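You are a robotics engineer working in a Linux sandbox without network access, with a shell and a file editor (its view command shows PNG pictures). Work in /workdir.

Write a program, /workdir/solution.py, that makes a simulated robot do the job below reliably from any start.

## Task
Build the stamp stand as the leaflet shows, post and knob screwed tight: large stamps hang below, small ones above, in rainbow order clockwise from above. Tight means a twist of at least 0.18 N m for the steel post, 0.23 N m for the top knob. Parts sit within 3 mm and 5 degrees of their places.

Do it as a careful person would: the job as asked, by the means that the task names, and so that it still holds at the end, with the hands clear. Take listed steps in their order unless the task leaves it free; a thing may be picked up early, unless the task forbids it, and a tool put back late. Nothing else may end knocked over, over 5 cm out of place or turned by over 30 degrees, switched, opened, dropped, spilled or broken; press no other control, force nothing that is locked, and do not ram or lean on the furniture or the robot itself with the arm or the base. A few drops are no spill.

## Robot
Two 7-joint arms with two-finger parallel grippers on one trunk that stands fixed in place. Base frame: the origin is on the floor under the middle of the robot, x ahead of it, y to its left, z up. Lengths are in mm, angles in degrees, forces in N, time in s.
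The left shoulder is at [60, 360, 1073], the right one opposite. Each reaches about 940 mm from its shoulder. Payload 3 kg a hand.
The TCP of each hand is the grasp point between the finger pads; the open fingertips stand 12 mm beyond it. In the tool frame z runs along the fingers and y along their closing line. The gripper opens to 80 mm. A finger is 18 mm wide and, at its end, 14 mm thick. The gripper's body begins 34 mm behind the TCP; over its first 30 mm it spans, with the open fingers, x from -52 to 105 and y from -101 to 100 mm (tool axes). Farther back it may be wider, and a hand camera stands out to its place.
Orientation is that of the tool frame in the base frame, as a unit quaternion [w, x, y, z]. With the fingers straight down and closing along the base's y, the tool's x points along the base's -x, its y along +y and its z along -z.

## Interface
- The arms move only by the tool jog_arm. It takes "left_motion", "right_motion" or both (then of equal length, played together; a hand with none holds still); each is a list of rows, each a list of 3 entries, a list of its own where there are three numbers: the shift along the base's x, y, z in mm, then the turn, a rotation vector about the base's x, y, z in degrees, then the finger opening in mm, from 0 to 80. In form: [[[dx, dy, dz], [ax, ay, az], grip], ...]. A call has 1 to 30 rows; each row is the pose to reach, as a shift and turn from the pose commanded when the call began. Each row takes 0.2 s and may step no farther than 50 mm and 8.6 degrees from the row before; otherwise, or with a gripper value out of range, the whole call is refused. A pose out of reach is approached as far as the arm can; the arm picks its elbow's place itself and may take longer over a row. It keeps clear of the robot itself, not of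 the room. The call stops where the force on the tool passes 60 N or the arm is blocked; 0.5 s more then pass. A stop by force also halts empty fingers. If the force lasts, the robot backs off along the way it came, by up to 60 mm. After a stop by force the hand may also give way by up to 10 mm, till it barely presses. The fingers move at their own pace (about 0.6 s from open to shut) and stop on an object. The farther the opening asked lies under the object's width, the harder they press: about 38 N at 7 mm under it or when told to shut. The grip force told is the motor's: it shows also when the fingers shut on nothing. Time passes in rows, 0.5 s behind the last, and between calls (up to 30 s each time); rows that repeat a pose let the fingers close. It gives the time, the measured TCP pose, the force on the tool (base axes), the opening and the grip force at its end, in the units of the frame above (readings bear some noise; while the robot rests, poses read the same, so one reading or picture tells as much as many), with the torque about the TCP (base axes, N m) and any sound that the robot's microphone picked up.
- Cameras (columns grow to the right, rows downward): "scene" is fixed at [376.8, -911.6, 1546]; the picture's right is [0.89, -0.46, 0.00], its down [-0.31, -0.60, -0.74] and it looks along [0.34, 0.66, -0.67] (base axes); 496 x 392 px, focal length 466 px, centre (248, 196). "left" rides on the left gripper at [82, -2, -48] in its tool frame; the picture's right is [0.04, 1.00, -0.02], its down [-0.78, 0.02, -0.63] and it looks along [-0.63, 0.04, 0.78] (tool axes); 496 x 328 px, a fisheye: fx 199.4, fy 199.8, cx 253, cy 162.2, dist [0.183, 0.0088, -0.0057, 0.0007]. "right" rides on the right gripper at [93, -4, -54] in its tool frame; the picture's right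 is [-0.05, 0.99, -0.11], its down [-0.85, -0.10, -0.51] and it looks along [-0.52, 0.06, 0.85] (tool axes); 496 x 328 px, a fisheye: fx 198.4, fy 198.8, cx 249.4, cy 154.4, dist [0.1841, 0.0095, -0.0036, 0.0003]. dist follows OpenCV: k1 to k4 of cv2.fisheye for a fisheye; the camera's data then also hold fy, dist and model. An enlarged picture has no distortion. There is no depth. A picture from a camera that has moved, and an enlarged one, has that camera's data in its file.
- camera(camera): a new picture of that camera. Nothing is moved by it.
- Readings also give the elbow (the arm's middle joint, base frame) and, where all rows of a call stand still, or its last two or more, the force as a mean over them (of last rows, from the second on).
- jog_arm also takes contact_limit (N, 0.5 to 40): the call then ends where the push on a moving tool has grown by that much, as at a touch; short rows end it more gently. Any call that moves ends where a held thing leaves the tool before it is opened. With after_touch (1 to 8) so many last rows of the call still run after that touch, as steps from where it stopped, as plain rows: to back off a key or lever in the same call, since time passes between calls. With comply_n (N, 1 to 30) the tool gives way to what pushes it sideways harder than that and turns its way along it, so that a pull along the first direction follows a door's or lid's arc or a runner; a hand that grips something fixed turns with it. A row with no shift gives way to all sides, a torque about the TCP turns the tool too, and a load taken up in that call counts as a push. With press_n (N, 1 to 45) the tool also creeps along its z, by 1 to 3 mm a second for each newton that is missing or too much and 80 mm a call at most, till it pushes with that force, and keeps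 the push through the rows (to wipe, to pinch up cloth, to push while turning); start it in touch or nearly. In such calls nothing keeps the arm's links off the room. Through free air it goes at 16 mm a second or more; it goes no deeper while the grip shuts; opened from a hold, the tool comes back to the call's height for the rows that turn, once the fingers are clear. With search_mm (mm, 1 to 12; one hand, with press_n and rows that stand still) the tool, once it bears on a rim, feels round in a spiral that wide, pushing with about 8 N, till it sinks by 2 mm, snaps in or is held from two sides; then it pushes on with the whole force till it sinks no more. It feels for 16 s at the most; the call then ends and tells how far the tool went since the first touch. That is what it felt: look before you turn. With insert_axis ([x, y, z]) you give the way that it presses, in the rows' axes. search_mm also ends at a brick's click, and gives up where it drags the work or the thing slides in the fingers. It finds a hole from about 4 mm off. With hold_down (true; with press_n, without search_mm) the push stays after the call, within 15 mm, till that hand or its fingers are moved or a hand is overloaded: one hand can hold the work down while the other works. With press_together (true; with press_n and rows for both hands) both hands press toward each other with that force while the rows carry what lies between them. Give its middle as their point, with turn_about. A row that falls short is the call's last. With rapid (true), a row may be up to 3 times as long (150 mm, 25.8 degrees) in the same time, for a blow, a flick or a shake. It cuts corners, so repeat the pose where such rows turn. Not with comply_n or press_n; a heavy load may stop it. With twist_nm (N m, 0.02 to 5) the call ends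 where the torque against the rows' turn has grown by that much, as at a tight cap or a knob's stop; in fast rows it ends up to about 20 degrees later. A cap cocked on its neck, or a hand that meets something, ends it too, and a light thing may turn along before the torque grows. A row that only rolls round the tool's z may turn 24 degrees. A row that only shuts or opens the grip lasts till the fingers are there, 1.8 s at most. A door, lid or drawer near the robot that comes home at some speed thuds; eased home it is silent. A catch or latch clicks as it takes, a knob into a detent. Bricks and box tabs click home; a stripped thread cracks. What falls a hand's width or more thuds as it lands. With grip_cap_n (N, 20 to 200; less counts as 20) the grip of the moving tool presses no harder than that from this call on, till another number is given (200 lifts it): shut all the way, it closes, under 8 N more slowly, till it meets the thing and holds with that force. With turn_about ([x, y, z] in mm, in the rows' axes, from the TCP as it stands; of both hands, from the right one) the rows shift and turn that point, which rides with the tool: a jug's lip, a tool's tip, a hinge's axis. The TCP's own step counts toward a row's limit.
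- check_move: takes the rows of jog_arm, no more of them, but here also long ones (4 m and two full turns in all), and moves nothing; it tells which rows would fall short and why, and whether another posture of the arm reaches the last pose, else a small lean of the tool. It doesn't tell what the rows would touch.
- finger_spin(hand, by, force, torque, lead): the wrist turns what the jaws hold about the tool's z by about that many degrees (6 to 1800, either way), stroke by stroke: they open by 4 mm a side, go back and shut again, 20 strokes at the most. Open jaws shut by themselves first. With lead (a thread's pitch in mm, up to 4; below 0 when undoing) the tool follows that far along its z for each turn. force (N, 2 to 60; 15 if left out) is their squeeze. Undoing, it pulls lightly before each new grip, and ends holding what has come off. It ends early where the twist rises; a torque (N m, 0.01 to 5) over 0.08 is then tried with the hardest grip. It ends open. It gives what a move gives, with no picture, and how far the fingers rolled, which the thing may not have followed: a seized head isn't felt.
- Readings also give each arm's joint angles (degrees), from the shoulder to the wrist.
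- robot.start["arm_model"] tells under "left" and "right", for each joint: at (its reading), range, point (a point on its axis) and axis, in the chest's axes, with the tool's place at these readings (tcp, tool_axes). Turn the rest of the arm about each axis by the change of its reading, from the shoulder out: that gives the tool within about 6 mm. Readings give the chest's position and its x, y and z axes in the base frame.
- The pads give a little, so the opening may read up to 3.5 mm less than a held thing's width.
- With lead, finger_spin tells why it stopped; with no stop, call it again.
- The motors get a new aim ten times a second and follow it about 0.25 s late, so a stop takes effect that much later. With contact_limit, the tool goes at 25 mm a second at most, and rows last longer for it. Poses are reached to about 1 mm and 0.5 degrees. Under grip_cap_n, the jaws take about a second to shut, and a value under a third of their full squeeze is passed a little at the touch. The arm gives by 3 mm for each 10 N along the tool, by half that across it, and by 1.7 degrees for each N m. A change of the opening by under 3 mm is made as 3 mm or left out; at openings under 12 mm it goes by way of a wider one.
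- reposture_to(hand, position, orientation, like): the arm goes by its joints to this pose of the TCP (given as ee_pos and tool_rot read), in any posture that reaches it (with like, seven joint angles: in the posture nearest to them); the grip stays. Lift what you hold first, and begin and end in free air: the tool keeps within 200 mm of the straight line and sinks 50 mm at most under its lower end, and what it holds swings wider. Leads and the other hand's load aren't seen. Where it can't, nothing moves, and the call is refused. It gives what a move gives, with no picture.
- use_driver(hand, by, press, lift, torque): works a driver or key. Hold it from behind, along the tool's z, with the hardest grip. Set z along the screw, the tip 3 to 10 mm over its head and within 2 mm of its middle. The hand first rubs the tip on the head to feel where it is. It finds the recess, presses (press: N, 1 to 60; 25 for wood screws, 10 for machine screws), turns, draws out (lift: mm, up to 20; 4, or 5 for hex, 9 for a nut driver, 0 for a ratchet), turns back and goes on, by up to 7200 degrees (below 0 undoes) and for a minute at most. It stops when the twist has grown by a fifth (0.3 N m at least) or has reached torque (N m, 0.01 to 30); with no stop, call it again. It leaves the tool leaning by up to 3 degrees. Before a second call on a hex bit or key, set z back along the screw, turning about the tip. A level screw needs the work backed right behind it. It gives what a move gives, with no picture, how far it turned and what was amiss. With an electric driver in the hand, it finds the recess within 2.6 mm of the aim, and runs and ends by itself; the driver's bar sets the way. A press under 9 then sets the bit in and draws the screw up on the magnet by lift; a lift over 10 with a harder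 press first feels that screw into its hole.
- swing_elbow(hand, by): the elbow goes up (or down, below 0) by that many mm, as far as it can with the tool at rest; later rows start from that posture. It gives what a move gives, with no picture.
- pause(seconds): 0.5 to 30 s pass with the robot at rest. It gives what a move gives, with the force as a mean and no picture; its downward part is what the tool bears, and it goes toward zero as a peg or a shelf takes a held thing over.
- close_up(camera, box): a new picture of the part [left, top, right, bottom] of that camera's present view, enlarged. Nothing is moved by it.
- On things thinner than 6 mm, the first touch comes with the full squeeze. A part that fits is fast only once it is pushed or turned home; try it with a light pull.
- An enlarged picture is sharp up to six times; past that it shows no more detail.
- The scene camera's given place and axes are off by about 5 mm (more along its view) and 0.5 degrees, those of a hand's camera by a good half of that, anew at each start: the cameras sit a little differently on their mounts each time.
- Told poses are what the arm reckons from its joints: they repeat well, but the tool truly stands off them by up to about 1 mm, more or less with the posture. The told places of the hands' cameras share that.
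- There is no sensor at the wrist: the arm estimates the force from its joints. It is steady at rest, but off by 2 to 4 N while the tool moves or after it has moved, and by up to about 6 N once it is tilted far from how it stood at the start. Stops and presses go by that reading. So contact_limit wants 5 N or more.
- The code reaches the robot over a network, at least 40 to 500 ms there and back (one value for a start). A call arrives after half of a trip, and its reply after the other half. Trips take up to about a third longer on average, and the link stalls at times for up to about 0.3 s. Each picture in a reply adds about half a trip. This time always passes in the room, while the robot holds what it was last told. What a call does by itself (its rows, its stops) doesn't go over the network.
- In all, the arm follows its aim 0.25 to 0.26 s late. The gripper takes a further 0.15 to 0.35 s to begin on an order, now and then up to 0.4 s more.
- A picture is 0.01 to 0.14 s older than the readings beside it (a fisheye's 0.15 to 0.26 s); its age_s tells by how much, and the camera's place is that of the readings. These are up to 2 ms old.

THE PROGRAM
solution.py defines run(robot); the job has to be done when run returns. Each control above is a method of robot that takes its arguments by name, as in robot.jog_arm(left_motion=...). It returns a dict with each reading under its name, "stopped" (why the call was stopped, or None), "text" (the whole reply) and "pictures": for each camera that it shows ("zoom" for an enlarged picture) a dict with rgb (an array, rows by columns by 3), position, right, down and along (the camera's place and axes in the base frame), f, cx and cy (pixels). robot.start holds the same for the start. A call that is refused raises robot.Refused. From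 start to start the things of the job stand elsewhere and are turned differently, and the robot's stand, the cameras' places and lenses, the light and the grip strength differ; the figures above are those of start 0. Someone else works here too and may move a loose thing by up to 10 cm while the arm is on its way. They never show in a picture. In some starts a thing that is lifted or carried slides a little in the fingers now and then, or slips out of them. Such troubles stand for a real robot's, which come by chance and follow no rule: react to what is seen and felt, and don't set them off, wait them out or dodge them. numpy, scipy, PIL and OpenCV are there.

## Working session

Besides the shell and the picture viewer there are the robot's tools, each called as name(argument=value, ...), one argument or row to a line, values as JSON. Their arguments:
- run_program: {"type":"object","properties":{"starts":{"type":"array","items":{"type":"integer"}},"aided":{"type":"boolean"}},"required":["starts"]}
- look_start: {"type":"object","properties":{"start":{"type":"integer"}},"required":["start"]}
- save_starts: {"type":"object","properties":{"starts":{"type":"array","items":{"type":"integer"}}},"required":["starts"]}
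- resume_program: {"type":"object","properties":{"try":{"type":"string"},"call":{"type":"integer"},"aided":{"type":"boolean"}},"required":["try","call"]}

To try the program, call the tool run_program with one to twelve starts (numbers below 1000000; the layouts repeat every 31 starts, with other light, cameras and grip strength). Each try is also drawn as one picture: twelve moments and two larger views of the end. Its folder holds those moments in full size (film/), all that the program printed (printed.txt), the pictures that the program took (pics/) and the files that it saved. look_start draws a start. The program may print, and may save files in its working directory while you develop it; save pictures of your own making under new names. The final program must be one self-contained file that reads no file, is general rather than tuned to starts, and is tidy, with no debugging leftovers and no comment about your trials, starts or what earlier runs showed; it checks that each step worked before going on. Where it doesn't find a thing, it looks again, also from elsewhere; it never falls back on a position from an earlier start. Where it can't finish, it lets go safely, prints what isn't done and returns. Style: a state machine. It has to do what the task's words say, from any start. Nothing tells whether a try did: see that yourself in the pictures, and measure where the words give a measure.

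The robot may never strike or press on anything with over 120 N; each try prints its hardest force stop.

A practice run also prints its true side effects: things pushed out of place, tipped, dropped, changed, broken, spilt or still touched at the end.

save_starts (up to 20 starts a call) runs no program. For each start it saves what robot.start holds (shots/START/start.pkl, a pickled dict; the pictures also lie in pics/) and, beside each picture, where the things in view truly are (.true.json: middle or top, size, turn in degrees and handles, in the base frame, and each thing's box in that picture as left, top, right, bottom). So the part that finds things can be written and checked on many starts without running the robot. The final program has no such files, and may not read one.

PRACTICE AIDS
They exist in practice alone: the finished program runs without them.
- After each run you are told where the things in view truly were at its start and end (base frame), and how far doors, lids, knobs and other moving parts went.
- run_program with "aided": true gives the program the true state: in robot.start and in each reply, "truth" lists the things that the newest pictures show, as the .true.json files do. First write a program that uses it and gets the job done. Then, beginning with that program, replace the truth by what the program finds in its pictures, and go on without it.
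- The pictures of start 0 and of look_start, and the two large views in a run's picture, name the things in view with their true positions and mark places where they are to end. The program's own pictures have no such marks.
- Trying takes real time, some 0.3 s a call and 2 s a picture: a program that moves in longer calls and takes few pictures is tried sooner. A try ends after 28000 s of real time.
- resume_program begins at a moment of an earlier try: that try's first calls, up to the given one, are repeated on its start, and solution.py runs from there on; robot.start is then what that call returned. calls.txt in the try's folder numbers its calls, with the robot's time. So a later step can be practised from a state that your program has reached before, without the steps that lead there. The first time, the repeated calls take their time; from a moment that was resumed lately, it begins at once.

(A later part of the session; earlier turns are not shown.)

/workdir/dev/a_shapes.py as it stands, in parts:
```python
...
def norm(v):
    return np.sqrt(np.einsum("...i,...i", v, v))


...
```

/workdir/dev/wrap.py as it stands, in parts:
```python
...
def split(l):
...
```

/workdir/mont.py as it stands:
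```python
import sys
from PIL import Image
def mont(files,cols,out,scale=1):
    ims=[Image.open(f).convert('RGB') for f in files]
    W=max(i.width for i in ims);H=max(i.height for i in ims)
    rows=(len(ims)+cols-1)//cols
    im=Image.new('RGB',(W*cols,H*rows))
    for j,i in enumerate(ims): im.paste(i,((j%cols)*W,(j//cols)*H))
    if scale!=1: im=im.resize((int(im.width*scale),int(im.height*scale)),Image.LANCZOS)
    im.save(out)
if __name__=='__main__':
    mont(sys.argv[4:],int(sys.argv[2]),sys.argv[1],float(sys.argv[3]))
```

run_program(
  starts=[28,29,30,82,115,119,109,112,120,95,99,106],
)

```text
start 28: the program ran to its end; ended at 1161 s after 677 calls; force stops 0; side effects: none; picture: runs/045_start28/film.png
truly, at the start (base frame, mm): stamp stand foot middle [660.0, -167.0, 805.0], turned -108.0 degrees; large slotted disc middle [519.0, 46.0, 761.0], turned -83.0 degrees; large red stamp middle [544.0, -324.0, 787.0], turned -22.0 degrees; large orange stamp middle [506.0, -534.0, 787.0], turned -99.0 degrees; large yellow stamp middle [685.0, -354.0, 787.0], turned -91.0 degrees; large green stamp middle [612.0, -390.0, 787.0], turned -5.0 degrees; large blue stamp middle [905.0, -399.0, 787.0], turned 96.0 degrees; large purple stamp middle [780.0, -378.0, 787.0], turned 112.0 degrees; small slotted disc middle [639.0, -573.0, 761.0], turned -77.0 degrees; small red stamp middle [823.0, -495.0, 787.0], turned 16.0 degrees; small orange stamp middle [561.0, -242.0, 787.0], turned -104.0 degrees; small yellow stamp middle [538.0, -183.0, 787.0], turned 164.0 degrees; small green stamp middle [543.0, -394.0, 787.0], turned -145.0 degrees; small blue stamp middle [599.0, -266.0, 787.0], turned -15.0 degrees; small purple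 stamp middle [492.0, -97.0, 787.0], turned -143.0 degrees; steel post middle [641.0, 125.0, 816.0], turned -133.0 degrees
truly, at the end (base frame, mm): stamp stand foot middle [658.0, -167.0, 805.0], turned -49.0 degrees; large slotted disc middle [658.0, -167.0, 837.0], turned -58.0 degrees; large red stamp middle [707.0, -135.0, 820.0], turned 57.0 degrees; large orange stamp middle [709.0, -192.0, 820.0], turned 28.0 degrees; large yellow stamp middle [659.0, -224.0, 820.0], turned -11.0 degrees; large green stamp middle [609.0, -196.0, 820.0], turned 75.0 degrees; large blue stamp middle [607.0, -140.0, 820.0], turned -4.0 degrees; large purple stamp middle [656.0, -110.0, 820.0], turned -12.0 degrees; small slotted disc middle [658.0, -167.0, 929.0], turned -58.0 degrees; small red stamp middle [696.0, -143.0, 912.0], turned 37.0 degrees; small orange stamp middle [697.0, -188.0, 912.0], turned 12.0 degrees; small yellow stamp middle [658.0, -211.0, 912.0], turned -93.0 degrees; small green stamp middle [621.0, -191.0, 912.0], turned -113.0 degrees; small blue stamp middle [619.0, -146.0, 912.0], turned -31.0 degrees; small purple stamp middle [655.0, -122.0, 912.0], turned -159.0 degrees; steel post middle [658.0, -167.0, 896.0], turned -133.0 degrees
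The stamp stand is built.

start 29: the program ran to its end; ended at 1255 s after 650 calls; force stops 0; side effects: none; picture: runs/045_start29/film.png
truly, at the start (base frame, mm): stamp stand foot middle [667.0, -30.0, 801.0], turned 11.0 degrees; large slotted disc middle [542.0, 145.0, 750.0], turned -64.0 degrees; large red stamp middle [634.0, -320.0, 780.0], turned 48.0 degrees; large orange stamp middle [525.0, -139.0, 780.0], turned 86.0 degrees; large yellow stamp middle [565.0, -316.0, 780.0], turned -74.0 degrees; large green stamp middle [647.0, -210.0, 780.0], turned -120.0 degrees; large blue stamp middle [779.0, -241.0, 780.0], turned -64.0 degrees; large purple stamp middle [775.0, -308.0, 780.0], turned -168.0 degrees; small slotted disc middle [635.0, -522.0, 750.0], turned -49.0 degrees; small red stamp middle [575.0, -258.0, 780.0], turned -153.0 degrees; small orange stamp middle [709.0, -215.0, 780.0], turned 29.0 degrees; small yellow stamp middle [714.0, -318.0, 780.0], turned -127.0 degrees; small green stamp middle [883.0, -281.0, 780.0], turned 71.0 degrees; small blue stamp middle [580.0, -137.0, 780.0], turned 107.0 degrees; small purple stamp middle [811.0, -364.0, 780.0], turned 58.0 degrees; steel post middle [687.0, 191.0, 814.0], turned -87.0 degrees
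truly, at the end (base frame, mm): stamp stand foot middle [668.0, -28.0, 801.0], turned 85.0 degrees; large slotted disc middle [668.0, -28.0, 839.0], turned -8.0 degrees; large red stamp middle [676.0, 39.0, 819.0], turned -62.0 degrees; large orange stamp middle [731.0, -2.0, 819.0], turned -107.0 degrees; large yellow stamp middle [721.0, -70.0, 819.0], turned -2.0 degrees; large green stamp middle [658.0, -94.0, 819.0], turned -89.0 degrees; large blue stamp middle [605.0, -53.0, 819.0], turned -53.0 degrees; large purple stamp middle [616.0, 12.0, 819.0], turned -145.0 degrees; small slotted disc middle [668.0, -28.0, 944.0], turned 173.0 degrees; small red stamp middle [675.0, 24.0, 925.0], turned 110.0 degrees; small orange stamp middle [716.0, -9.0, 925.0], turned -176.0 degrees; small yellow stamp middle [709.0, -59.0, 925.0], turned 4.0 degrees; small green stamp middle [661.0, -80.0, 925.0], turned 81.0 degrees; small blue stamp middle [620.0, -49.0, 925.0], turned -62.0 degrees; small purple stamp middle [626.0, 4.0, 925.0], turned 31.0 degrees; steel post middle [668.0, -28.0, 906.0], turned 162.0 degrees
The stamp stand is built.

start 30: the program ran to its end; ended at 1094 s after 590 calls; force stops 0; side effects: none; picture: runs/045_start30/film.png
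truly, at the start (base frame, mm): stamp stand foot middle [584.0, -247.0, 797.0], turned 62.0 degrees; large slotted disc middle [546.0, -43.0, 752.0], turned -79.0 degrees; large red stamp middle [530.0, -376.0, 779.0], turned -97.0 degrees; large orange stamp middle [623.0, -682.0, 779.0], turned -69.0 degrees; large yellow stamp middle [539.0, -540.0, 779.0], turned -86.0 degrees; large green stamp middle [474.0, -234.0, 779.0], turned -41.0 degrees; large blue stamp middle [472.0, -470.0, 779.0], turned -12.0 degrees; large purple stamp middle [617.0, -569.0, 779.0], turned 148.0 degrees; small slotted disc middle [443.0, -684.0, 752.0], turned -54.0 degrees; small red stamp middle [600.0, -471.0, 779.0], turned -105.0 degrees; small orange stamp middle [428.0, -194.0, 779.0], turned 81.0 degrees; small yellow stamp middle [630.0, -615.0, 779.0], turned 161.0 degrees; small green stamp middle [439.0, -149.0, 779.0], turned 17.0 degrees; small blue stamp middle [415.0, -547.0, 779.0], turned -127.0 degrees; small purple stamp middle [403.0, -398.0, 779.0], turned 89.0 degrees; steel post middle [684.0, -15.0, 809.0], turned 25.0 degrees
truly, at the end (base frame, mm): stamp stand foot middle [586.0, -244.0, 797.0], turned 54.0 degrees; large slotted disc middle [586.0, -243.0, 831.0], turned -118.0 degrees; large red stamp middle [640.0, -272.0, 813.0], turned -16.0 degrees; large orange stamp middle [589.0, -303.0, 813.0], turned 48.0 degrees; large yellow stamp middle [537.0, -276.0, 813.0], turned -78.0 degrees; large green stamp middle [534.0, -216.0, 813.0], turned -57.0 degrees; large blue stamp middle [585.0, -183.0, 813.0], turned 8.0 degrees; large purple stamp middle [637.0, -211.0, 813.0], turned 169.0 degrees; small slotted disc middle [585.0, -244.0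, 925.0], turned 2.0 degrees; small red stamp middle [626.0, -266.0, 908.0], turned 47.0 degrees; small orange stamp middle [586.0, -289.0, 908.0], turned 149.0 degrees; small yellow stamp middle [546.0, -268.0, 908.0], turned -142.0 degrees; small green stamp middle [544.0, -222.0, 908.0], turned 36.0 degrees; small blue stamp middle [583.0, -197.0, 908.0], turned 36.0 degrees; small purple stamp middle [624.0, -219.0, 908.0], turned 146.0 degrees; steel post middle [586.0, -244.0, 891.0], turned -138.0 degrees
The stamp stand is built.

start 82: the program ran to its end; ended at 1099 s after 646 calls; force stops 0; side effects: none; picture: runs/045_start82/film.png
truly, at the start (base frame, mm): stamp stand foot middle [509.0, -317.0, 802.0], turned 95.0 degrees; large slotted disc middle [580.0, -94.0, 752.0], turned -96.0 degrees; large red stamp middle [825.0, -610.0, 782.0], turned -85.0 degrees; large orange stamp middle [688.0, -505.0, 782.0], turned -88.0 degrees; large yellow stamp middle [607.0, -571.0, 782.0], turned -71.0 degrees; large green stamp middle [456.0, -510.0, 782.0], turned 20.0 degrees; large blue stamp middle [515.0, -495.0, 782.0], turned -79.0 degrees; large purple stamp middle [551.0, -564.0, 782.0], turned -102.0 degrees; small slotted disc middle [648.0, -716.0, 752.0], turned -11.0 degrees; small red stamp middle [622.0, -503.0, 782.0], turned -15.0 degrees; small orange stamp middle [710.0, -264.0, 782.0], turned -103.0 degrees; small yellow stamp middle [496.0, -550.0, 782.0], turned 67.0 degrees; small green stamp middle [455.0, -581.0, 782.0], turned 27.0 degrees; small blue stamp middle [517.0, -635.0, 782.0], turned -133.0 degrees; small purple stamp middle [468.0, -452.0, 782.0], turned -107.0 degrees; steel post middle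 [715.0, -51.0, 815.0], turned 157.0 degrees
truly, at the end (base frame, mm): stamp stand foot middle [510.0, -313.0, 802.0], turned -91.0 degrees; large slotted disc middle [511.0, -312.0, 839.0], turned 46.0 degrees; large red stamp middle [463.0, -268.0, 820.0], turned 147.0 degrees; large orange stamp middle [527.0, -249.0, 820.0], turned -145.0 degrees; large yellow stamp middle [575.0, -293.0, 820.0], turned -176.0 degrees; large green stamp middle [559.0, -357.0, 820.0], turned -106.0 degrees; large blue stamp middle [495.0, -376.0, 820.0], turned 21.0 degrees; large purple stamp middle [448.0, -331.0, 820.0], turned -72.0 degrees; small slotted disc middle [511.0, -314.0, 944.0], turned 46.0 degrees; small red stamp middle [473.0, -277.0, 925.0], turned -34.0 degrees; small orange stamp middle [523.0, -262.0, 925.0], turned -35.0 degrees; small yellow stamp middle [562.0, -299.0, 925.0], turned 83.0 degrees; small green stamp middle [548.0, -349.0, 925.0], turned -174.0 degrees; small blue stamp middle [499.0, -363.0, 925.0], turned -33.0 degrees; small purple stamp middle [460.0, -328.0, 925.0], turned -152.0 degrees; steel post middle [510.0, -313.0, 907.0], turned -149.0 degrees
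The stamp stand is built.

start 115: the program ran to its end; ended at 1393 s after 875 calls; force stops 0; side effects: none; picture: runs/045_start115/film.png
truly, at the start (base frame, mm): stamp stand foot middle [383.0, -242.0, 802.0], turned 72.0 degrees; large slotted disc middle [442.0, -30.0, 754.0], turned -108.0 degrees; large red stamp middle [371.0, -358.0, 782.0], turned 148.0 degrees; large orange stamp middle [500.0, -532.0, 782.0], turned 74.0 degrees; large yellow stamp middle [463.0, -429.0, 782.0], turned -149.0 degrees; large green stamp middle [362.0, -422.0, 782.0], turned 120.0 degrees; large blue stamp middle [522.0, -442.0, 782.0], turned -112.0 degrees; large purple stamp middle [424.0, -515.0, 782.0], turned 42.0 degrees; small slotted disc middle [427.0, -660.0, 754.0], turned -122.0 degrees; small red stamp middle [482.0, -345.0, 782.0], turned 49.0 degrees; small orange stamp middle [310.0, -491.0, 782.0], turned 74.0 degrees; small yellow stamp middle [520.0, -285.0, 782.0], turned 4.0 degrees; small green stamp middle [497.0, -192.0, 782.0], turned -7.0 degrees; small blue stamp middle [602.0, -552.0, 782.0], turned -138.0 degrees; small purple stamp middle [352.0, -487.0, 782.0], turned -159.0 degrees; steel post middle [571.0, -14.0, 814.0], turned 150.0 degrees
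truly, at the end (base frame, mm): stamp stand foot middle [386.0, -238.0, 802.0], turned -27.0 degrees; large slotted disc middle [386.0, -239.0, 838.0], turned 132.0 degrees; large red stamp middle [337.0, -282.0, 819.0], turned 24.0 degrees; large orange stamp middle [325.0, -219.0, 819.0], turned -48.0 degrees; large yellow stamp middle [373.0, -176.0, 819.0], turned 28.0 degrees; large green stamp middle [434.0, -196.0, 819.0], turned 140.0 degrees; large blue stamp middle [447.0, -258.0, 819.0], turned -162.0 degrees; large purple stamp middle [398.0, -302.0, 819.0], turned -60.0 degrees; small slotted disc middle [385.0, -238.0, 939.0], turned 133.0 degrees; small red stamp middle [349.0, -272.0, 920.0], turned -111.0 degrees; small orange stamp middle [338.0, -225.0, 920.0], turned -122.0 degrees; small yellow stamp middle [374.0, -189.0, 920.0], turned 71.0 degrees; small green stamp middle [420.0, -203.0, 920.0], turned 2.0 degrees; small blue stamp middle [432.0, -252.0, 920.0], turned -140.0 degrees; small purple stamp middle [396.0, -286.0, 920.0], turned 113.0 degrees; steel post middle [386.0, -238.0, 903.0], turned 126.0 degrees
The stamp stand is built.

start 119: the program ran to its end; ended at 1317 s after 668 calls; force stops 0; side effects: none; picture: runs/045_start119/film.png
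truly, at the start (base frame, mm): stamp stand foot middle [555.0, -200.0, 806.0], turned 24.0 degrees; large slotted disc middle [455.0, 141.0, 756.0], turned -163.0 degrees; large red stamp middle [413.0, -42.0, 786.0], turned -146.0 degrees; large orange stamp middle [548.0, -419.0, 786.0], turned -68.0 degrees; large yellow stamp middle [719.0, -489.0, 786.0], turned 168.0 degrees; large green stamp middle [616.0, -586.0, 786.0], turned 62.0 degrees; large blue stamp middle [494.0, -334.0, 786.0], turned -175.0 degrees; large purple stamp middle [416.0, -169.0, 786.0], turned -35.0 degrees; small slotted disc middle [457.0, -623.0, 756.0], turned -176.0 degrees; small red stamp middle [605.0, -411.0, 786.0], turned 8.0 degrees; small orange stamp middle [525.0, -20.0, 786.0], turned -43.0 degrees; small yellow stamp middle [437.0, -324.0, 786.0], turned -76.0 degrees; small green stamp middle [394.0, -238.0, 786.0], turned 150.0 degrees; small blue stamp middle [395.0, -293.0, 786.0], turned -139.0 degrees; small purple stamp middle [429.0, -445.0, 786.0], turned -160.0 degrees; steel post middle [591.0, 87.0, 818.0], turned -168.0 degrees
truly, at the end (base frame, mm): stamp stand foot middle [556.0, -199.0, 806.0], turned 171.0 degrees; large slotted disc middle [555.0, -198.0, 843.0], turned -43.0 degrees; large red stamp middle [537.0, -135.0, 824.0], turned -28.0 degrees; large orange stamp middle [600.0, -151.0, 824.0], turned 170.0 degrees; large yellow stamp middle [620.0, -212.0, 824.0], turned -40.0 degrees; large green stamp middle [573.0, -260.0, 824.0], turned -168.0 degrees; large blue stamp middle [509.0, -245.0, 824.0], turned -115.0 degrees; large purple stamp middle [492.0, -184.0, 824.0], turned 0.0 degrees; small slotted disc middle [555.0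, -198.0, 946.0], turned -104.0 degrees; small red stamp middle [540.0, -149.0, 927.0], turned 112.0 degrees; small orange stamp middle [591.0, -161.0, 927.0], turned -106.0 degrees; small yellow stamp middle [604.0, -209.0, 927.0], turned -55.0 degrees; small green stamp middle [570.0, -246.0, 927.0], turned -152.0 degrees; small blue stamp middle [519.0, -235.0, 927.0], turned -105.0 degrees; small purple stamp middle [505.0, -186.0, 927.0], turned -149.0 degrees; steel post middle [556.0, -199.0, 909.0], turned 81.0 degrees
The stamp stand is built.

start 109: the program ran to its end; ended at 1149 s after 644 calls; force stops 0; side effects: none; picture: runs/045_start109/film.png
truly, at the start (base frame, mm): stamp stand foot middle [517.0, -199.0, 794.0], turned -90.0 degrees; large slotted disc middle [469.0, -25.0, 749.0], turned -80.0 degrees; large red stamp middle [642.0, -587.0, 776.0], turned 97.0 degrees; large orange stamp middle [617.0, -466.0, 776.0], turned 29.0 degrees; large yellow stamp middle [430.0, -322.0, 776.0], turned -76.0 degrees; large green stamp middle [589.0, -344.0, 776.0], turned 154.0 degrees; large blue stamp middle [432.0, -451.0, 776.0], turned 12.0 degrees; large purple stamp middle [392.0, -525.0, 776.0], turned -163.0 degrees; small slotted disc middle [531.0, -711.0, 749.0], turned 73.0 degrees; small red stamp middle [704.0, -559.0, 776.0], turned 34.0 degrees; small orange stamp middle [487.0, -441.0, 776.0], turned 143.0 degrees; small yellow stamp middle [410.0, -268.0, 776.0], turned -102.0 degrees; small green stamp middle [496.0, -372.0, 776.0], turned 145.0 degrees; small blue stamp middle [391.0, -163.0, 776.0], turned -27.0 degrees; small purple stamp middle [743.0, -486.0, 776.0], turned 32.0 degrees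; steel post middle [604.0, 16.0, 806.0], turned -10.0 degrees
truly, at the end (base frame, mm): stamp stand foot middle [519.0, -198.0, 794.0], turned -146.0 degrees; large slotted disc middle [519.0, -198.0, 828.0], turned -154.0 degrees; large red stamp middle [546.0, -252.0, 811.0], turned 93.0 degrees; large orange stamp middle [486.0, -247.0, 811.0], turned 49.0 degrees; large yellow stamp middle [459.0, -194.0, 811.0], turned -164.0 degrees; large green stamp middle [492.0, -144.0, 811.0], turned 78.0 degrees; large blue stamp middle [553.0, -150.0, 811.0], turned -136.0 degrees; large purple stamp middle [578.0, -203.0, 811.0], turned 169.0 degrees; small slotted disc middle [519.0, -198.0, 922.0], turned 85.0 degrees; small red stamp middle [539.0, -240.0, 905.0], turned -19.0 degrees; small orange stamp middle [493.0, -236.0, 905.0], turned -162.0 degrees; small yellow stamp middle [473.0, -194.0, 905.0], turned -119.0 degrees; small green stamp middle [500.0, -157.0, 905.0], turned 44.0 degrees; small blue stamp middle [545.0, -161.0, 905.0], turned -139.0 degrees; small purple stamp middle [566.0, -201.0, 905.0], turned 111.0 degrees; steel post middle [519.0, -198.0, 889.0], turned 137.0 degrees
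The stamp stand is built.

start 112: the program ran to its end; ended at 1076 s after 636 calls; force stops 0; side effects: none; picture: runs/045_start112/film.png
truly, at the start (base frame, mm): stamp stand foot middle [653.0, -270.0, 800.0], turned -89.0 degrees; large slotted disc middle [517.0, 55.0, 755.0], turned 84.0 degrees; large red stamp middle [740.0, -532.0, 782.0], turned 18.0 degrees; large orange stamp middle [539.0, -610.0, 782.0], turned -121.0 degrees; large yellow stamp middle [604.0, -83.0, 782.0], turned 180.0 degrees; large green stamp middle [528.0, -439.0, 782.0], turned 162.0 degrees; large blue stamp middle [497.0, -322.0, 782.0], turned 35.0 degrees; large purple stamp middle [662.0, -449.0, 782.0], turned 88.0 degrees; small slotted disc middle [586.0, -731.0, 755.0], turned -173.0 degrees; small red stamp middle [707.0, -572.0, 782.0], turned 145.0 degrees; small orange stamp middle [608.0, -393.0, 782.0], turned -165.0 degrees; small yellow stamp middle [518.0, -125.0, 782.0], turned -37.0 degrees; small green stamp middle [584.0, -542.0, 782.0], turned -105.0 degrees; small blue stamp middle [603.0, -464.0, 782.0], turned -166.0 degrees; small purple stamp middle [519.0, -272.0, 782.0], turned -84.0 degrees; steel post middle [684.0, -10.0, 812.0], turned 115.0 degrees
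truly, at the end (base frame, mm): stamp stand foot middle [653.0, -269.0, 800.0], turned -129.0 degrees; large slotted disc middle [653.0, -268.0, 834.0], turned 4.0 degrees; large red stamp middle [657.0, -328.0, 817.0], turned 52.0 degrees; large orange stamp middle [603.0, -300.0, 817.0], turned -63.0 degrees; large yellow stamp middle [599.0, -241.0, 817.0], turned 143.0 degrees; large green stamp middle [649.0, -208.0, 817.0], turned 136.0 degrees; large blue stamp middle [703.0, -234.0, 817.0], turned 10.0 degrees; large purple stamp middle [707.0, -294.0, 817.0], turned 110.0 degrees; small slotted disc middle [653.0, -269.0, 928.0], turned -117.0 degrees; small red stamp middle [656.0, -315.0, 910.0], turned -109.0 degrees; small orange stamp middle [615.0, -293.0, 910.0], turned -156.0 degrees; small yellow stamp middle [613.0, -247.0, 910.0], turned -88.0 degrees; small green stamp middle [651.0, -222.0, 910.0], turned -35.0 degrees; small blue stamp middle [692.0, -243.0, 910.0], turned -108.0 degrees; small purple stamp middle [694.0, -288.0, 910.0], turned 57.0 degrees; steel post middle [653.0, -269.0, 894.0], turned -113.0 degrees
The stamp stand is built.

start 120: the program ran to its end; ended at 1420 s after 939 calls; force stops 0; side effects: none; picture: runs/045_start120/film.png
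truly, at the start (base frame, mm): stamp stand foot middle [369.0, -248.0, 801.0], turned -155.0 degrees; large slotted disc middle [383.0, -41.0, 752.0], turned -7.0 degrees; large red stamp middle [399.0, -466.0, 781.0], turned -86.0 degrees; large orange stamp middle [266.0, -380.0, 781.0], turned 130.0 degrees; large yellow stamp middle [288.0, -616.0, 781.0], turned 57.0 degrees; large green stamp middle [338.0, -515.0, 781.0], turned 29.0 degrees; large blue stamp middle [399.0, -678.0, 781.0], turned 115.0 degrees; large purple stamp middle [234.0, -608.0, 781.0], turned -131.0 degrees; small slotted disc middle [441.0, -817.0, 752.0], turned 146.0 degrees; small red stamp middle [313.0, -443.0, 781.0], turned 98.0 degrees; small orange stamp middle [360.0, -392.0, 781.0], turned -110.0 degrees; small yellow stamp middle [257.0, -746.0, 781.0], turned 26.0 degrees; small green stamp middle [479.0, -394.0, 781.0], turned -178.0 degrees; small blue stamp middle [312.0, -382.0, 781.0], turned -60.0 degrees; small purple stamp middle [438.0, -416.0, 781.0], turned -157.0 degrees; steel post middle [526.0, -73.0, 813.0], turned -25.0 degrees
truly, at the end (base frame, mm): stamp stand foot middle [384.0, -254.0, 801.0], turned 66.0 degrees; large slotted disc middle [384.0, -253.0, 837.0], turned -164.0 degrees; large red stamp middle [402.0, -313.0, 818.0], turned 142.0 degrees; large orange stamp middle [340.0, -300.0, 818.0], turned -27.0 degrees; large yellow stamp middle [321.0, -239.0, 818.0], turned -27.0 degrees; large green stamp middle [364.0, -191.0, 818.0], turned -128.0 degrees; large blue stamp middle [427.0, -206.0, 818.0], turned 139.0 degrees; large purple stamp middle [446.0, -267.0, 818.0], turned -155.0 degrees; small slotted disc middle [384.0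, -253.0, 938.0], turned -43.0 degrees; small red stamp middle [399.0, -300.0, 920.0], turned 72.0 degrees; small orange stamp middle [349.0, -290.0, 920.0], turned -5.0 degrees; small yellow stamp middle [336.0, -241.0, 920.0], turned -85.0 degrees; small green stamp middle [369.0, -204.0, 920.0], turned 114.0 degrees; small blue stamp middle [418.0, -216.0, 920.0], turned 35.0 degrees; small purple stamp middle [432.0, -264.0, 920.0], turned 2.0 degrees; steel post middle [384.0, -254.0, 902.0], turned -6.0 degrees
The stamp stand is built.

start 95: the program ran to its end; ended at 1123 s after 595 calls; force stops 0; side effects: none; picture: runs/045_start95/film.png
truly, at the start (base frame, mm): stamp stand foot middle [640.0, -47.0, 813.0], turned 119.0 degrees; large slotted disc middle [509.0, 141.0, 764.0], turned -85.0 degrees; large red stamp middle [589.0, -339.0, 793.0], turned 63.0 degrees; large orange stamp middle [626.0, -211.0, 793.0], turned -85.0 degrees; large yellow stamp middle [551.0, -218.0, 793.0], turned -2.0 degrees; large green stamp middle [661.0, -340.0, 793.0], turned 152.0 degrees; large blue stamp middle [763.0, -286.0, 793.0], turned -168.0 degrees; large purple stamp middle [873.0, -277.0, 793.0], turned -120.0 degrees; small slotted disc middle [767.0, -561.0, 764.0], turned 157.0 degrees; small red stamp middle [837.0, -359.0, 793.0], turned 1.0 degrees; small orange stamp middle [555.0, -279.0, 793.0], turned -148.0 degrees; small yellow stamp middle [486.0, -110.0, 793.0], turned -87.0 degrees; small green stamp middle [668.0, -181.0, 793.0], turned -7.0 degrees; small blue stamp middle [551.0, -154.0, 793.0], turned 174.0 degrees; small purple stamp middle [481.0, -27.0, 793.0], turned -89.0 degrees; steel post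 middle [644.0, 175.0, 825.0], turned 52.0 degrees
truly, at the end (base frame, mm): stamp stand foot middle [642.0, -48.0, 813.0], turned 88.0 degrees; large slotted disc middle [642.0, -48.0, 849.0], turned -135.0 degrees; large red stamp middle [688.0, -94.0, 830.0], turned 150.0 degrees; large orange stamp middle [625.0, -110.0, 830.0], turned -118.0 degrees; large yellow stamp middle [581.0, -64.0, 830.0], turned -23.0 degrees; large green stamp middle [598.0, -3.0, 830.0], turned 119.0 degrees; large blue stamp middle [658.0, 14.0, 830.0], turned 100.0 degrees; large purple stamp middle [705.0, -31.0, 830.0], turned 111.0 degrees; small slotted disc middle [641.0, -48.0, 951.0], turned -135.0 degrees; small red stamp middle [676.0, -82.0, 933.0], turned 149.0 degrees; small orange stamp middle [629.0, -95.0, 933.0], turned -73.0 degrees; small yellow stamp middle [594.0, -60.0, 933.0], turned -97.0 degrees; small green stamp middle [606.0, -13.0, 933.0], turned -112.0 degrees; small blue stamp middle [655.0, 0.0, 933.0], turned 33.0 degrees; small purple stamp middle [690.0, -34.0, 933.0], turned -85.0 degrees; steel post middle [642.0, -48.0, 915.0], turned 115.0 degrees
The stamp stand is built.

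start 99: the program ran to its end; ended at 1084 s after 709 calls; force stops 0; side effects: none; picture: runs/045_start99/film.png
truly, at the start (base frame, mm): stamp stand foot middle [710.0, -58.0, 804.0], turned -93.0 degrees; large slotted disc middle [597.0, 144.0, 757.0], turned -89.0 degrees; large red stamp middle [761.0, -241.0, 785.0], turned -68.0 degrees; large orange stamp middle [938.0, -293.0, 785.0], turned -135.0 degrees; large yellow stamp middle [693.0, -217.0, 785.0], turned -59.0 degrees; large green stamp middle [706.0, -274.0, 785.0], turned 173.0 degrees; large blue stamp middle [824.0, -243.0, 785.0], turned -82.0 degrees; large purple stamp middle [683.0, -376.0, 785.0], turned 130.0 degrees; small slotted disc middle [707.0, -531.0, 757.0], turned 35.0 degrees; small red stamp middle [873.0, -330.0, 785.0], turned -101.0 degrees; small orange stamp middle [609.0, -22.0, 785.0], turned -159.0 degrees; small yellow stamp middle [774.0, -361.0, 785.0], turned 64.0 degrees; small green stamp middle [734.0, 92.0, 785.0], turned 51.0 degrees; small blue stamp middle [582.0, -212.0, 785.0], turned 115.0 degrees; small purple stamp middle [580.0, -101.0, 785.0], turned 39.0 degrees; steel post middle [736.0, 208.0, 816.0], turned 91.0 degrees
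truly, at the end (base frame, mm): stamp stand foot middle [707.0, -54.0, 804.0], turned 107.0 degrees; large slotted disc middle [707.0, -55.0, 839.0], turned 92.0 degrees; large red stamp middle [646.0, -56.0, 821.0], turned -137.0 degrees; large orange stamp middle [675.0, -2.0, 821.0], turned 132.0 degrees; large yellow stamp middle [737.0, 0.0, 821.0], turned 75.0 degrees; large green stamp middle [769.0, -52.0, 821.0], turned 20.0 degrees; large blue stamp middle [739.0, -108.0, 821.0], turned 89.0 degrees; large purple stamp middle [678.0, -111.0, 821.0], turned 121.0 degrees; small slotted disc middle [707.0, -54.0, 937.0], turned -29.0 degrees; small red stamp middle [659.0, -54.0, 919.0], turned -121.0 degrees; small orange stamp middle [682.0, -12.0, 919.0], turned 143.0 degrees; small yellow stamp middle [730.0, -11.0, 919.0], turned -55.0 degrees; small green stamp middle [756.0, -53.0, 919.0], turned -92.0 degrees; small blue stamp middle [733.0, -94.0, 919.0], turned -136.0 degrees; small purple stamp middle [685.0, -96.0, 919.0], turned -80.0 degrees; steel post middle [707.0, -54.0, 902.0], turned 124.0 degrees
The stamp stand is built.

start 106: the program ran to its end; ended at 1134 s after 669 calls; force stops 0; side effects: none; picture: runs/045_start106/film.png
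truly, at the start (base frame, mm): stamp stand foot middle [649.0, -198.0, 793.0], turned -74.0 degrees; large slotted disc middle [559.0, 39.0, 750.0], turned -73.0 degrees; large red stamp middle [539.0, -161.0, 776.0], turned -142.0 degrees; large orange stamp middle [601.0, -456.0, 776.0], turned 1.0 degrees; large yellow stamp middle [512.0, -551.0, 776.0], turned -70.0 degrees; large green stamp middle [542.0, -368.0, 776.0], turned 34.0 degrees; large blue stamp middle [684.0, -433.0, 776.0], turned -91.0 degrees; large purple stamp middle [791.0, -500.0, 776.0], turned -23.0 degrees; small slotted disc middle [676.0, -667.0, 750.0], turned 130.0 degrees; small red stamp middle [492.0, -419.0, 776.0], turned 46.0 degrees; small orange stamp middle [585.0, -536.0, 776.0], turned 162.0 degrees; small yellow stamp middle [662.0, -349.0, 776.0], turned -29.0 degrees; small green stamp middle [477.0, -232.0, 776.0], turned 80.0 degrees; small blue stamp middle [653.0, -526.0, 776.0], turned 77.0 degrees; small purple stamp middle [705.0, -302.0, 776.0], turned -73.0 degrees; steel post middle [695.0, 48.0, 804.0], turned 148.0 degrees
truly, at the end (base frame, mm): stamp stand foot middle [649.0, -194.0, 793.0], turned -156.0 degrees; large slotted disc middle [649.0, -194.0, 825.0], turned 172.0 degrees; large red stamp middle [641.0, -251.0, 809.0], turned 36.0 degrees; large orange stamp middle [596.0, -215.0, 809.0], turned 11.0 degrees; large yellow stamp middle [604.0, -160.0, 809.0], turned -84.0 degrees; large green stamp middle [657.0, -138.0, 809.0], turned -64.0 degrees; large blue stamp middle [702.0, -173.0, 809.0], turned -105.0 degrees; large purple stamp middle [694.0, -229.0, 809.0], turned -25.0 degrees; small slotted disc middle [649.0, -195.0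, 916.0], turned 171.0 degrees; small red stamp middle [642.0, -238.0, 899.0], turned 152.0 degrees; small orange stamp middle [607.0, -212.0, 899.0], turned -164.0 degrees; small yellow stamp middle [614.0, -167.0, 899.0], turned 60.0 degrees; small green stamp middle [655.0, -151.0, 899.0], turned -7.0 degrees; small blue stamp middle [689.0, -178.0, 899.0], turned -82.0 degrees; small purple stamp middle [683.0, -222.0, 899.0], turned 7.0 degrees; steel post middle [649.0, -194.0, 884.0], turned 55.0 degrees
The stamp stand is built.
```

```bash
cd /workdir; ls runs/045_start28 runs/045_start28/film; cat dev/chk.py; cat > /tmp/end45.py <<'E'
import numpy as np
# foot xy | large disc x y z yaw | 6 large xy | small disc x y z yaw | 6 small xy | post xy
D={
28:"658 -167 658 -167 837 -58 707 -135 709 -192 659 -224 609 -196 607 -140 656 -110 658 -167 929 -58 696 -143 697 -188 658 -211 621 -191 619 -146 655 -122 658 -167",
29:"668 -28 668 -28 839 -8 676 39 731 -2 721 -70 658 -94 605 -53 616 12 668 -28 944 173 675 24 716 -9 709 -59 661 -80 620 -49 626 4 668 -28",
30:"586 -244 586 -243 831 -118 640 -272 589 -303 537 -276 534 -216 585 -183 637 -211 585 -244 925 2 626 -266 586 -289 546 -268 544 -222 583 -197 624 -219 586 -244",
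82:"510 -313 511 -312 839 46 463 -268 527 -249 575 -293 559 -357 495 -376 448 -331 511 -314 944 46 473 -277 523 -262 562 -299 548 -349 499 -363 460 -328 510 -313",
115:"386 -238 386 -239 838 132 337 -282 325 -219 373 -176 434 -196 447 -258 398 -302 385 -238 939 133 349 -272 338 -225 374 -189 420 -203 432 -252 396 -286 386 -238",
119:"556 -199 555 -198 843 -43 537 -135 600 -151 620 -212 573 -260 509 -245 492 -184 555 -198 946 -104 540 -149 591 -161 604 -209 570 -246 519 -235 505 -186 556 -199",
109:"519 -198 519 -198 828 -154 546 -252 486 -247 459 -194 492 -144 553 -150 578 -203 519 -198 922 85 539 -240 493 -236 473 -194 500 -157 545 -161 566 -201 519 -198",
112:"653 -269 653 -268 834 4 657 -328 603 -300 599 -241 649 -208 703 -234 707 -294 653 -269 928 -117 656 -315 615 -293 613 -247 651 -222 692 -243 694 -288 653 -269",
120:"384 -254 384 -253 837 -164 402 -313 340 -300 321 -239 364 -191 427 -206 446 -267 384 -253 938 -43 399 -300 349 -290 336 -241 369 -204 418 -216 432 -264 384 -254",
95:"642 -48 642 -48 849 -135 688 -94 625 -110 581 -64 598 -3 658 14 705 -31 641 -48 951 -135 676 -82 629 -95 594 -60 606 -13 655 0 690 -34 642 -48",
99:"707 -54 707 -55 839 92 646 -56 675 -2 737 0 769 -52 739 -108 678 -111 707 -54 937 -29 659 -54 682 -12 730 -11 756 -53 733 -94 685 -96 707 -54",
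106:"649 -194 649 -194 825 172 641 -251 596 -215 604 -160 657 -138 702 -173 694 -229 649 -195 916 171 642 -238 607 -212 614 -167 655 -151 689 -178 683 -222 649 -194"}
E
grep -n "SEAT_DEPTH\|^SHOULDER\|HUB_TOP" dev/a_shapes.py | head
```

```text
runs/045_start28:
calls.txt
film
film.png
pics
printed.txt
solution.py

runs/045_start28/film:
00_0s.png
01_35s.png
02_77s.png
03_120s.png
04_178s.png
05_254s.png
06_406s.png
07_563s.png
08_738s.png
09_873s.png
10_1024s.png
11_1161s.png
"""chk.py RUNPAT : end state from the last truth"""
import pickle,glob,sys,os,numpy as np
R=("red","orange","yellow","green","blue","purple")
w=lambda x,p=360:(x+p/2)%p-p/2
for d in sorted(glob.glob('/workdir/runs/'+sys.argv[1])):
    fs=sorted(glob.glob(d+'/v_*')); v=pickle.load(open(fs[-1],'rb')); T=v['truth']; s=v['state']['parts'][0]['scale']
    out=[]; a0=None
    for size,rad in (('large',84),('small',70)):
        c=T[size+' slotted disc']; e=[]
        for i,col in enumerate(R):
            t=T[f'{size} {col} stamp']; dd=np.subtract(t['centre'],c['centre'])[:2]; b=np.degrees(np.arctan2(dd[1],dd[0]))
            if i==0: a=b-w(b-c['yaw']-30,60); a0=a if a0 is None else a0
            want=(rad-21.6)*s*np.array([np.cos(np.radians(a-60*i)),np.sin(np.radians(a-60*i))])
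            e.append('%.1f%s'%(np.linalg.norm(dd-want),'/%d'%t['tilt'] if t['tilt']>1 else ''))
        out.append(' '.join(e))
    foot=[pickle.load(open(f,'rb'))['truth'].get('stamp stand foot') for f in fs]; ns=[int(f[-8:-4]) for f in fs]
    mv=[(n,int(np.linalg.norm(np.subtract(b['centre'],a_['centre'])))) for n,a_,b in zip(ns[1:],foot,foot[1:]) if a_ and np.linalg.norm(np.subtract(b['centre'],a_['centre']))>6]
    print(os.path.basename(d),' | '.join(out),'tiers %.0f'%w(a-a0),'foot moves',mv)
111:PLATE, HUB_TOP = 4.0, 16.0
112:SHOULDER, STUD_TOP, STUD_RADIUS = 81.3, 110.0, 3.95
115:SEAT_DEPTH, SLOT_HALF, MOUTH_DEPTH, MOUTH_HALF = 21.6, 5.9, 6.0, 10.1
132:    return [("black", cylinder(r, 0.0, PLATE)), ("black", cylinder(15.0, PLATE, HUB_TOP))]
158:    seat = radius - SEAT_DEPTH
```

View /workdir/runs/045_start28/film.png

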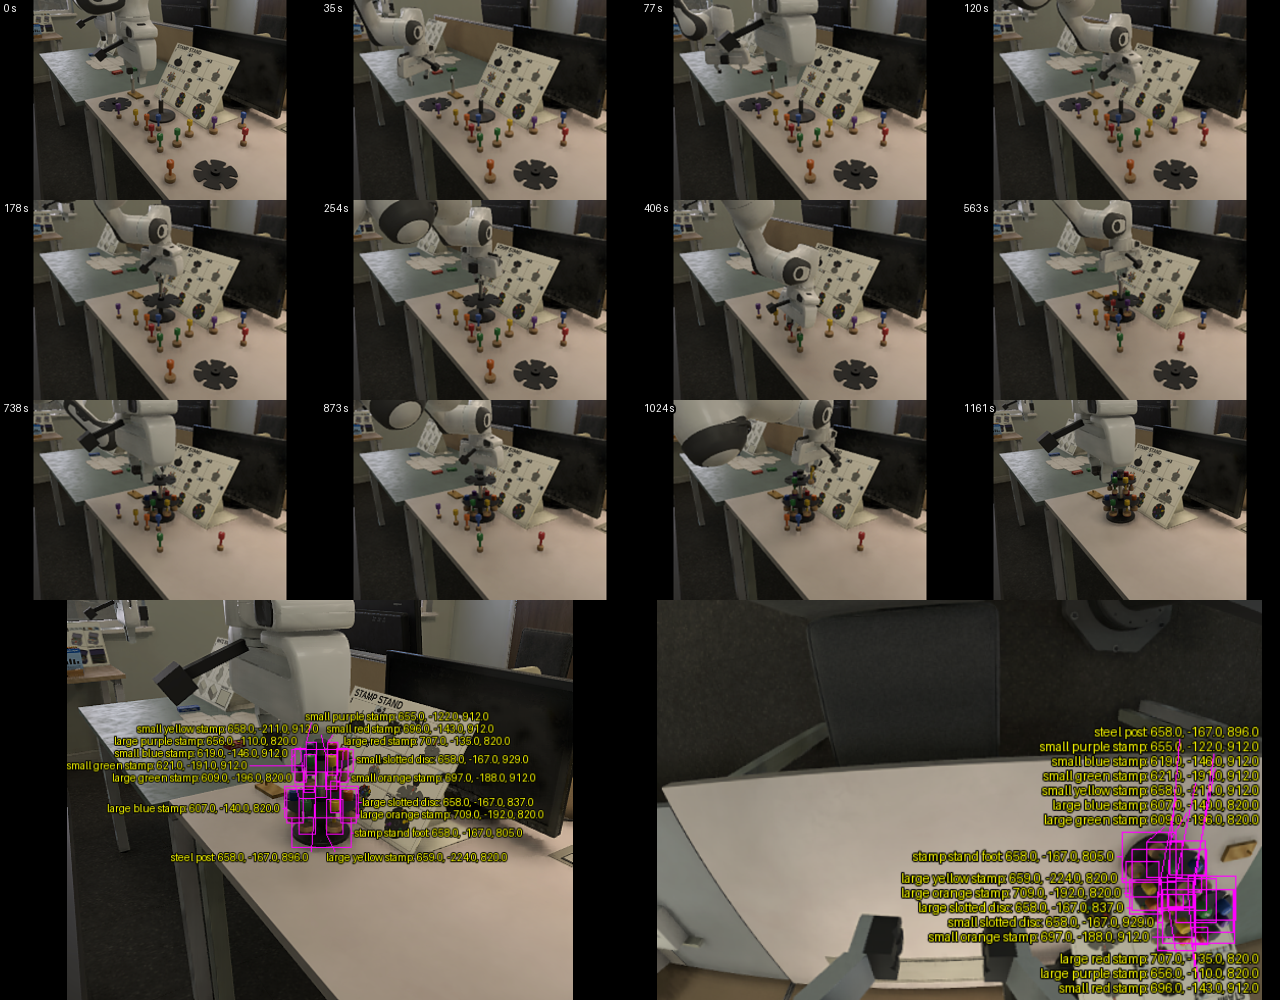

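```bash
cd /workdir; cat >> /tmp/end45.py <<'E'
Z0={28:761,29:750,30:752,82:752,115:754,119:756,109:749,112:755,120:752,95:764,99:757,106:750}
E
cat > /tmp/endchk.py <<'E'
import sys
exec(open(sys.argv[1]).read())
w=lambda x,p=360:(x+p/2)%p-p/2
for k,t in D.items():
    v=np.array(t.split(),float); foot=v[:2]; post=v[-2:]; tiers=[v[2:18],v[18:34]]; s=(tiers[1][2]-Z0[k])/178.6
    out=[];A=[]
    for T,rad in zip(tiers,(84,70)):
        d=T[4:].reshape(6,2)-T[:2]; b=np.degrees(np.arctan2(d[0,1],d[0,0])); a=b-w(b-T[3]-30,60); A.append(a)
        ang=np.radians(a-60*np.arange(6)); u=np.c_[np.cos(ang),np.sin(ang)]
        e=np.linalg.norm(d-(rad-21.6)*s*u,axis=1); out.append('max %.1f (radial mean %+.1f) disc %.1f'%(e.max(),((d*u).sum(1)-(rad-21.6)*s).mean(),np.linalg.norm(T[:2]-foot)))
    print('%4d s %.3f'%(k,s),' | '.join(out),'tiers %.0f'%w(A[1]-A[0]),'post %.1f'%np.linalg.norm(post-foot))
E
python3 /tmp/endchk.py /tmp/end45.py; for d in runs/045_*; do echo "$d $(ls $d/pics | wc -l) $(grep -c -i -E 'thud|left the tool|leaves' $d/calls.txt)"; done; sed -n '1,3p;200,203p' runs/045_start120/calls.txt | cut -c1-250; ls runs/045_start120/pics | tail -4
```

```text
  28 s 0.941 max 2.7 (radial mean -1.4) disc 0.0 | max 2.2 (radial mean -1.1) disc 0.0 tiers 0 post 0.0
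  29 s 1.086 max 2.2 (radial mean -0.6) disc 0.0 | max 1.6 (radial mean -0.4) disc 0.0 tiers 1 post 0.0
  30 s 0.969 max 2.5 (radial mean -0.6) disc 1.0 | max 2.0 (radial mean -0.7) disc 1.0 tiers 0 post 0.0
  82 s 1.075 max 2.6 (radial mean -1.3) disc 1.4 | max 1.6 (radial mean +0.3) disc 1.4 tiers 0 post 0.0
 115 s 1.036 max 1.5 (radial mean -0.3) disc 1.0 | max 1.9 (radial mean -0.8) disc 1.0 tiers 1 post 0.0
 119 s 1.064 max 2.0 (radial mean -1.1) disc 1.4 | max 1.7 (radial mean -0.4) disc 1.4 tiers -1 post 0.0
 109 s 0.969 max 2.1 (radial mean -0.8) disc 0.0 | max 1.7 (radial mean -0.8) disc 0.0 tiers -1 post 0.0
 112 s 0.969 max 1.8 (radial mean -0.4) disc 1.0 | max 2.4 (radial mean -0.9) disc 0.0 tiers -1 post 0.0
 120 s 1.041 max 2.5 (radial mean -1.0) disc 1.0 | max 1.3 (radial mean -0.3) disc 1.0 tiers 1 post 0.0
  95 s 1.047 max 2.5 (radial mean -1.2) disc 0.0 | max 2.2 (radial mean -1.3) disc 1.0 tiers 0 post 0.0
  99 s 1.008 max 2.2 (radial mean -0.8) disc 1.0 | max 2.0 (radial mean -0.5) disc 0.0 tiers -1 post 0.0
 106 s 0.929 max 1.8 (radial mean -1.1) disc 0.0 | max 2.2 (radial mean -0.8) disc 1.0 tiers -1 post 0.0
runs/045_start106 238 0
runs/045_start109 224 0
runs/045_start112 212 0
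runs/045_start115 318 0
runs/045_start119 230 0
runs/045_start120 322 0
runs/045_start28 230 0
runs/045_start29 228 0
runs/045_start30 204 0
runs/045_start82 226 0
runs/045_start95 204 0
runs/045_start99 248 0
1 1.6 s jog_arm
2 2.7 s pause
3 2.8 s close_up
200 333.1 s jog_arm
201 335.3 s jog_arm
202 336.5 s jog_arm
203 338.5 s jog_arm
990_zoom.json
990_zoom.png
998_zoom.json
998_zoom.png
```

```bash
cd /workdir; cmp solution.py runs/045_start28/solution.py && echo same; L=""; for s in 28 29 30 82 115 119 109 112 120 95 99 106; do f=$(ls runs/045_start$s/pics/*_zoom.png | awk -F/ '{split($NF,a,"_"); print a[1]+0, $0}' | sort -n | tail -2 | head -1 | cut -d' ' -f2); L="$L $f"; done; python3 mont.py /tmp/m.png 4 0.8 $L; for s in 28 29 30 82 115 119 109 112 120 95 99 106; do echo $s $(cut -d' ' -f4- runs/045_start$s/calls.txt | sort | uniq -c | tr -s ' \n' ' '); done
```

```text
same
28 73 check_move 112 close_up 378 jog_arm 112 pause 2 reposture_to
29 71 check_move 111 close_up 357 jog_arm 111 pause
30 66 check_move 99 close_up 325 jog_arm 99 pause 1 reposture_to
82 67 check_move 110 close_up 358 jog_arm 110 pause 1 reposture_to
115 107 check_move 156 close_up 452 jog_arm 156 pause 4 reposture_to
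119 77 check_move 112 close_up 367 jog_arm 112 pause
109 72 check_move 109 close_up 353 jog_arm 109 pause 1 reposture_to
112 65 check_move 103 close_up 364 jog_arm 103 pause 1 reposture_to
120 149 check_move 158 close_up 459 jog_arm 158 pause 15 reposture_to
95 68 check_move 99 close_up 328 jog_arm 99 pause 1 reposture_to
99 78 check_move 121 close_up 388 jog_arm 121 pause 1 reposture_to
106 73 check_move 116 close_up 362 jog_arm 116 pause 2 reposture_to
```

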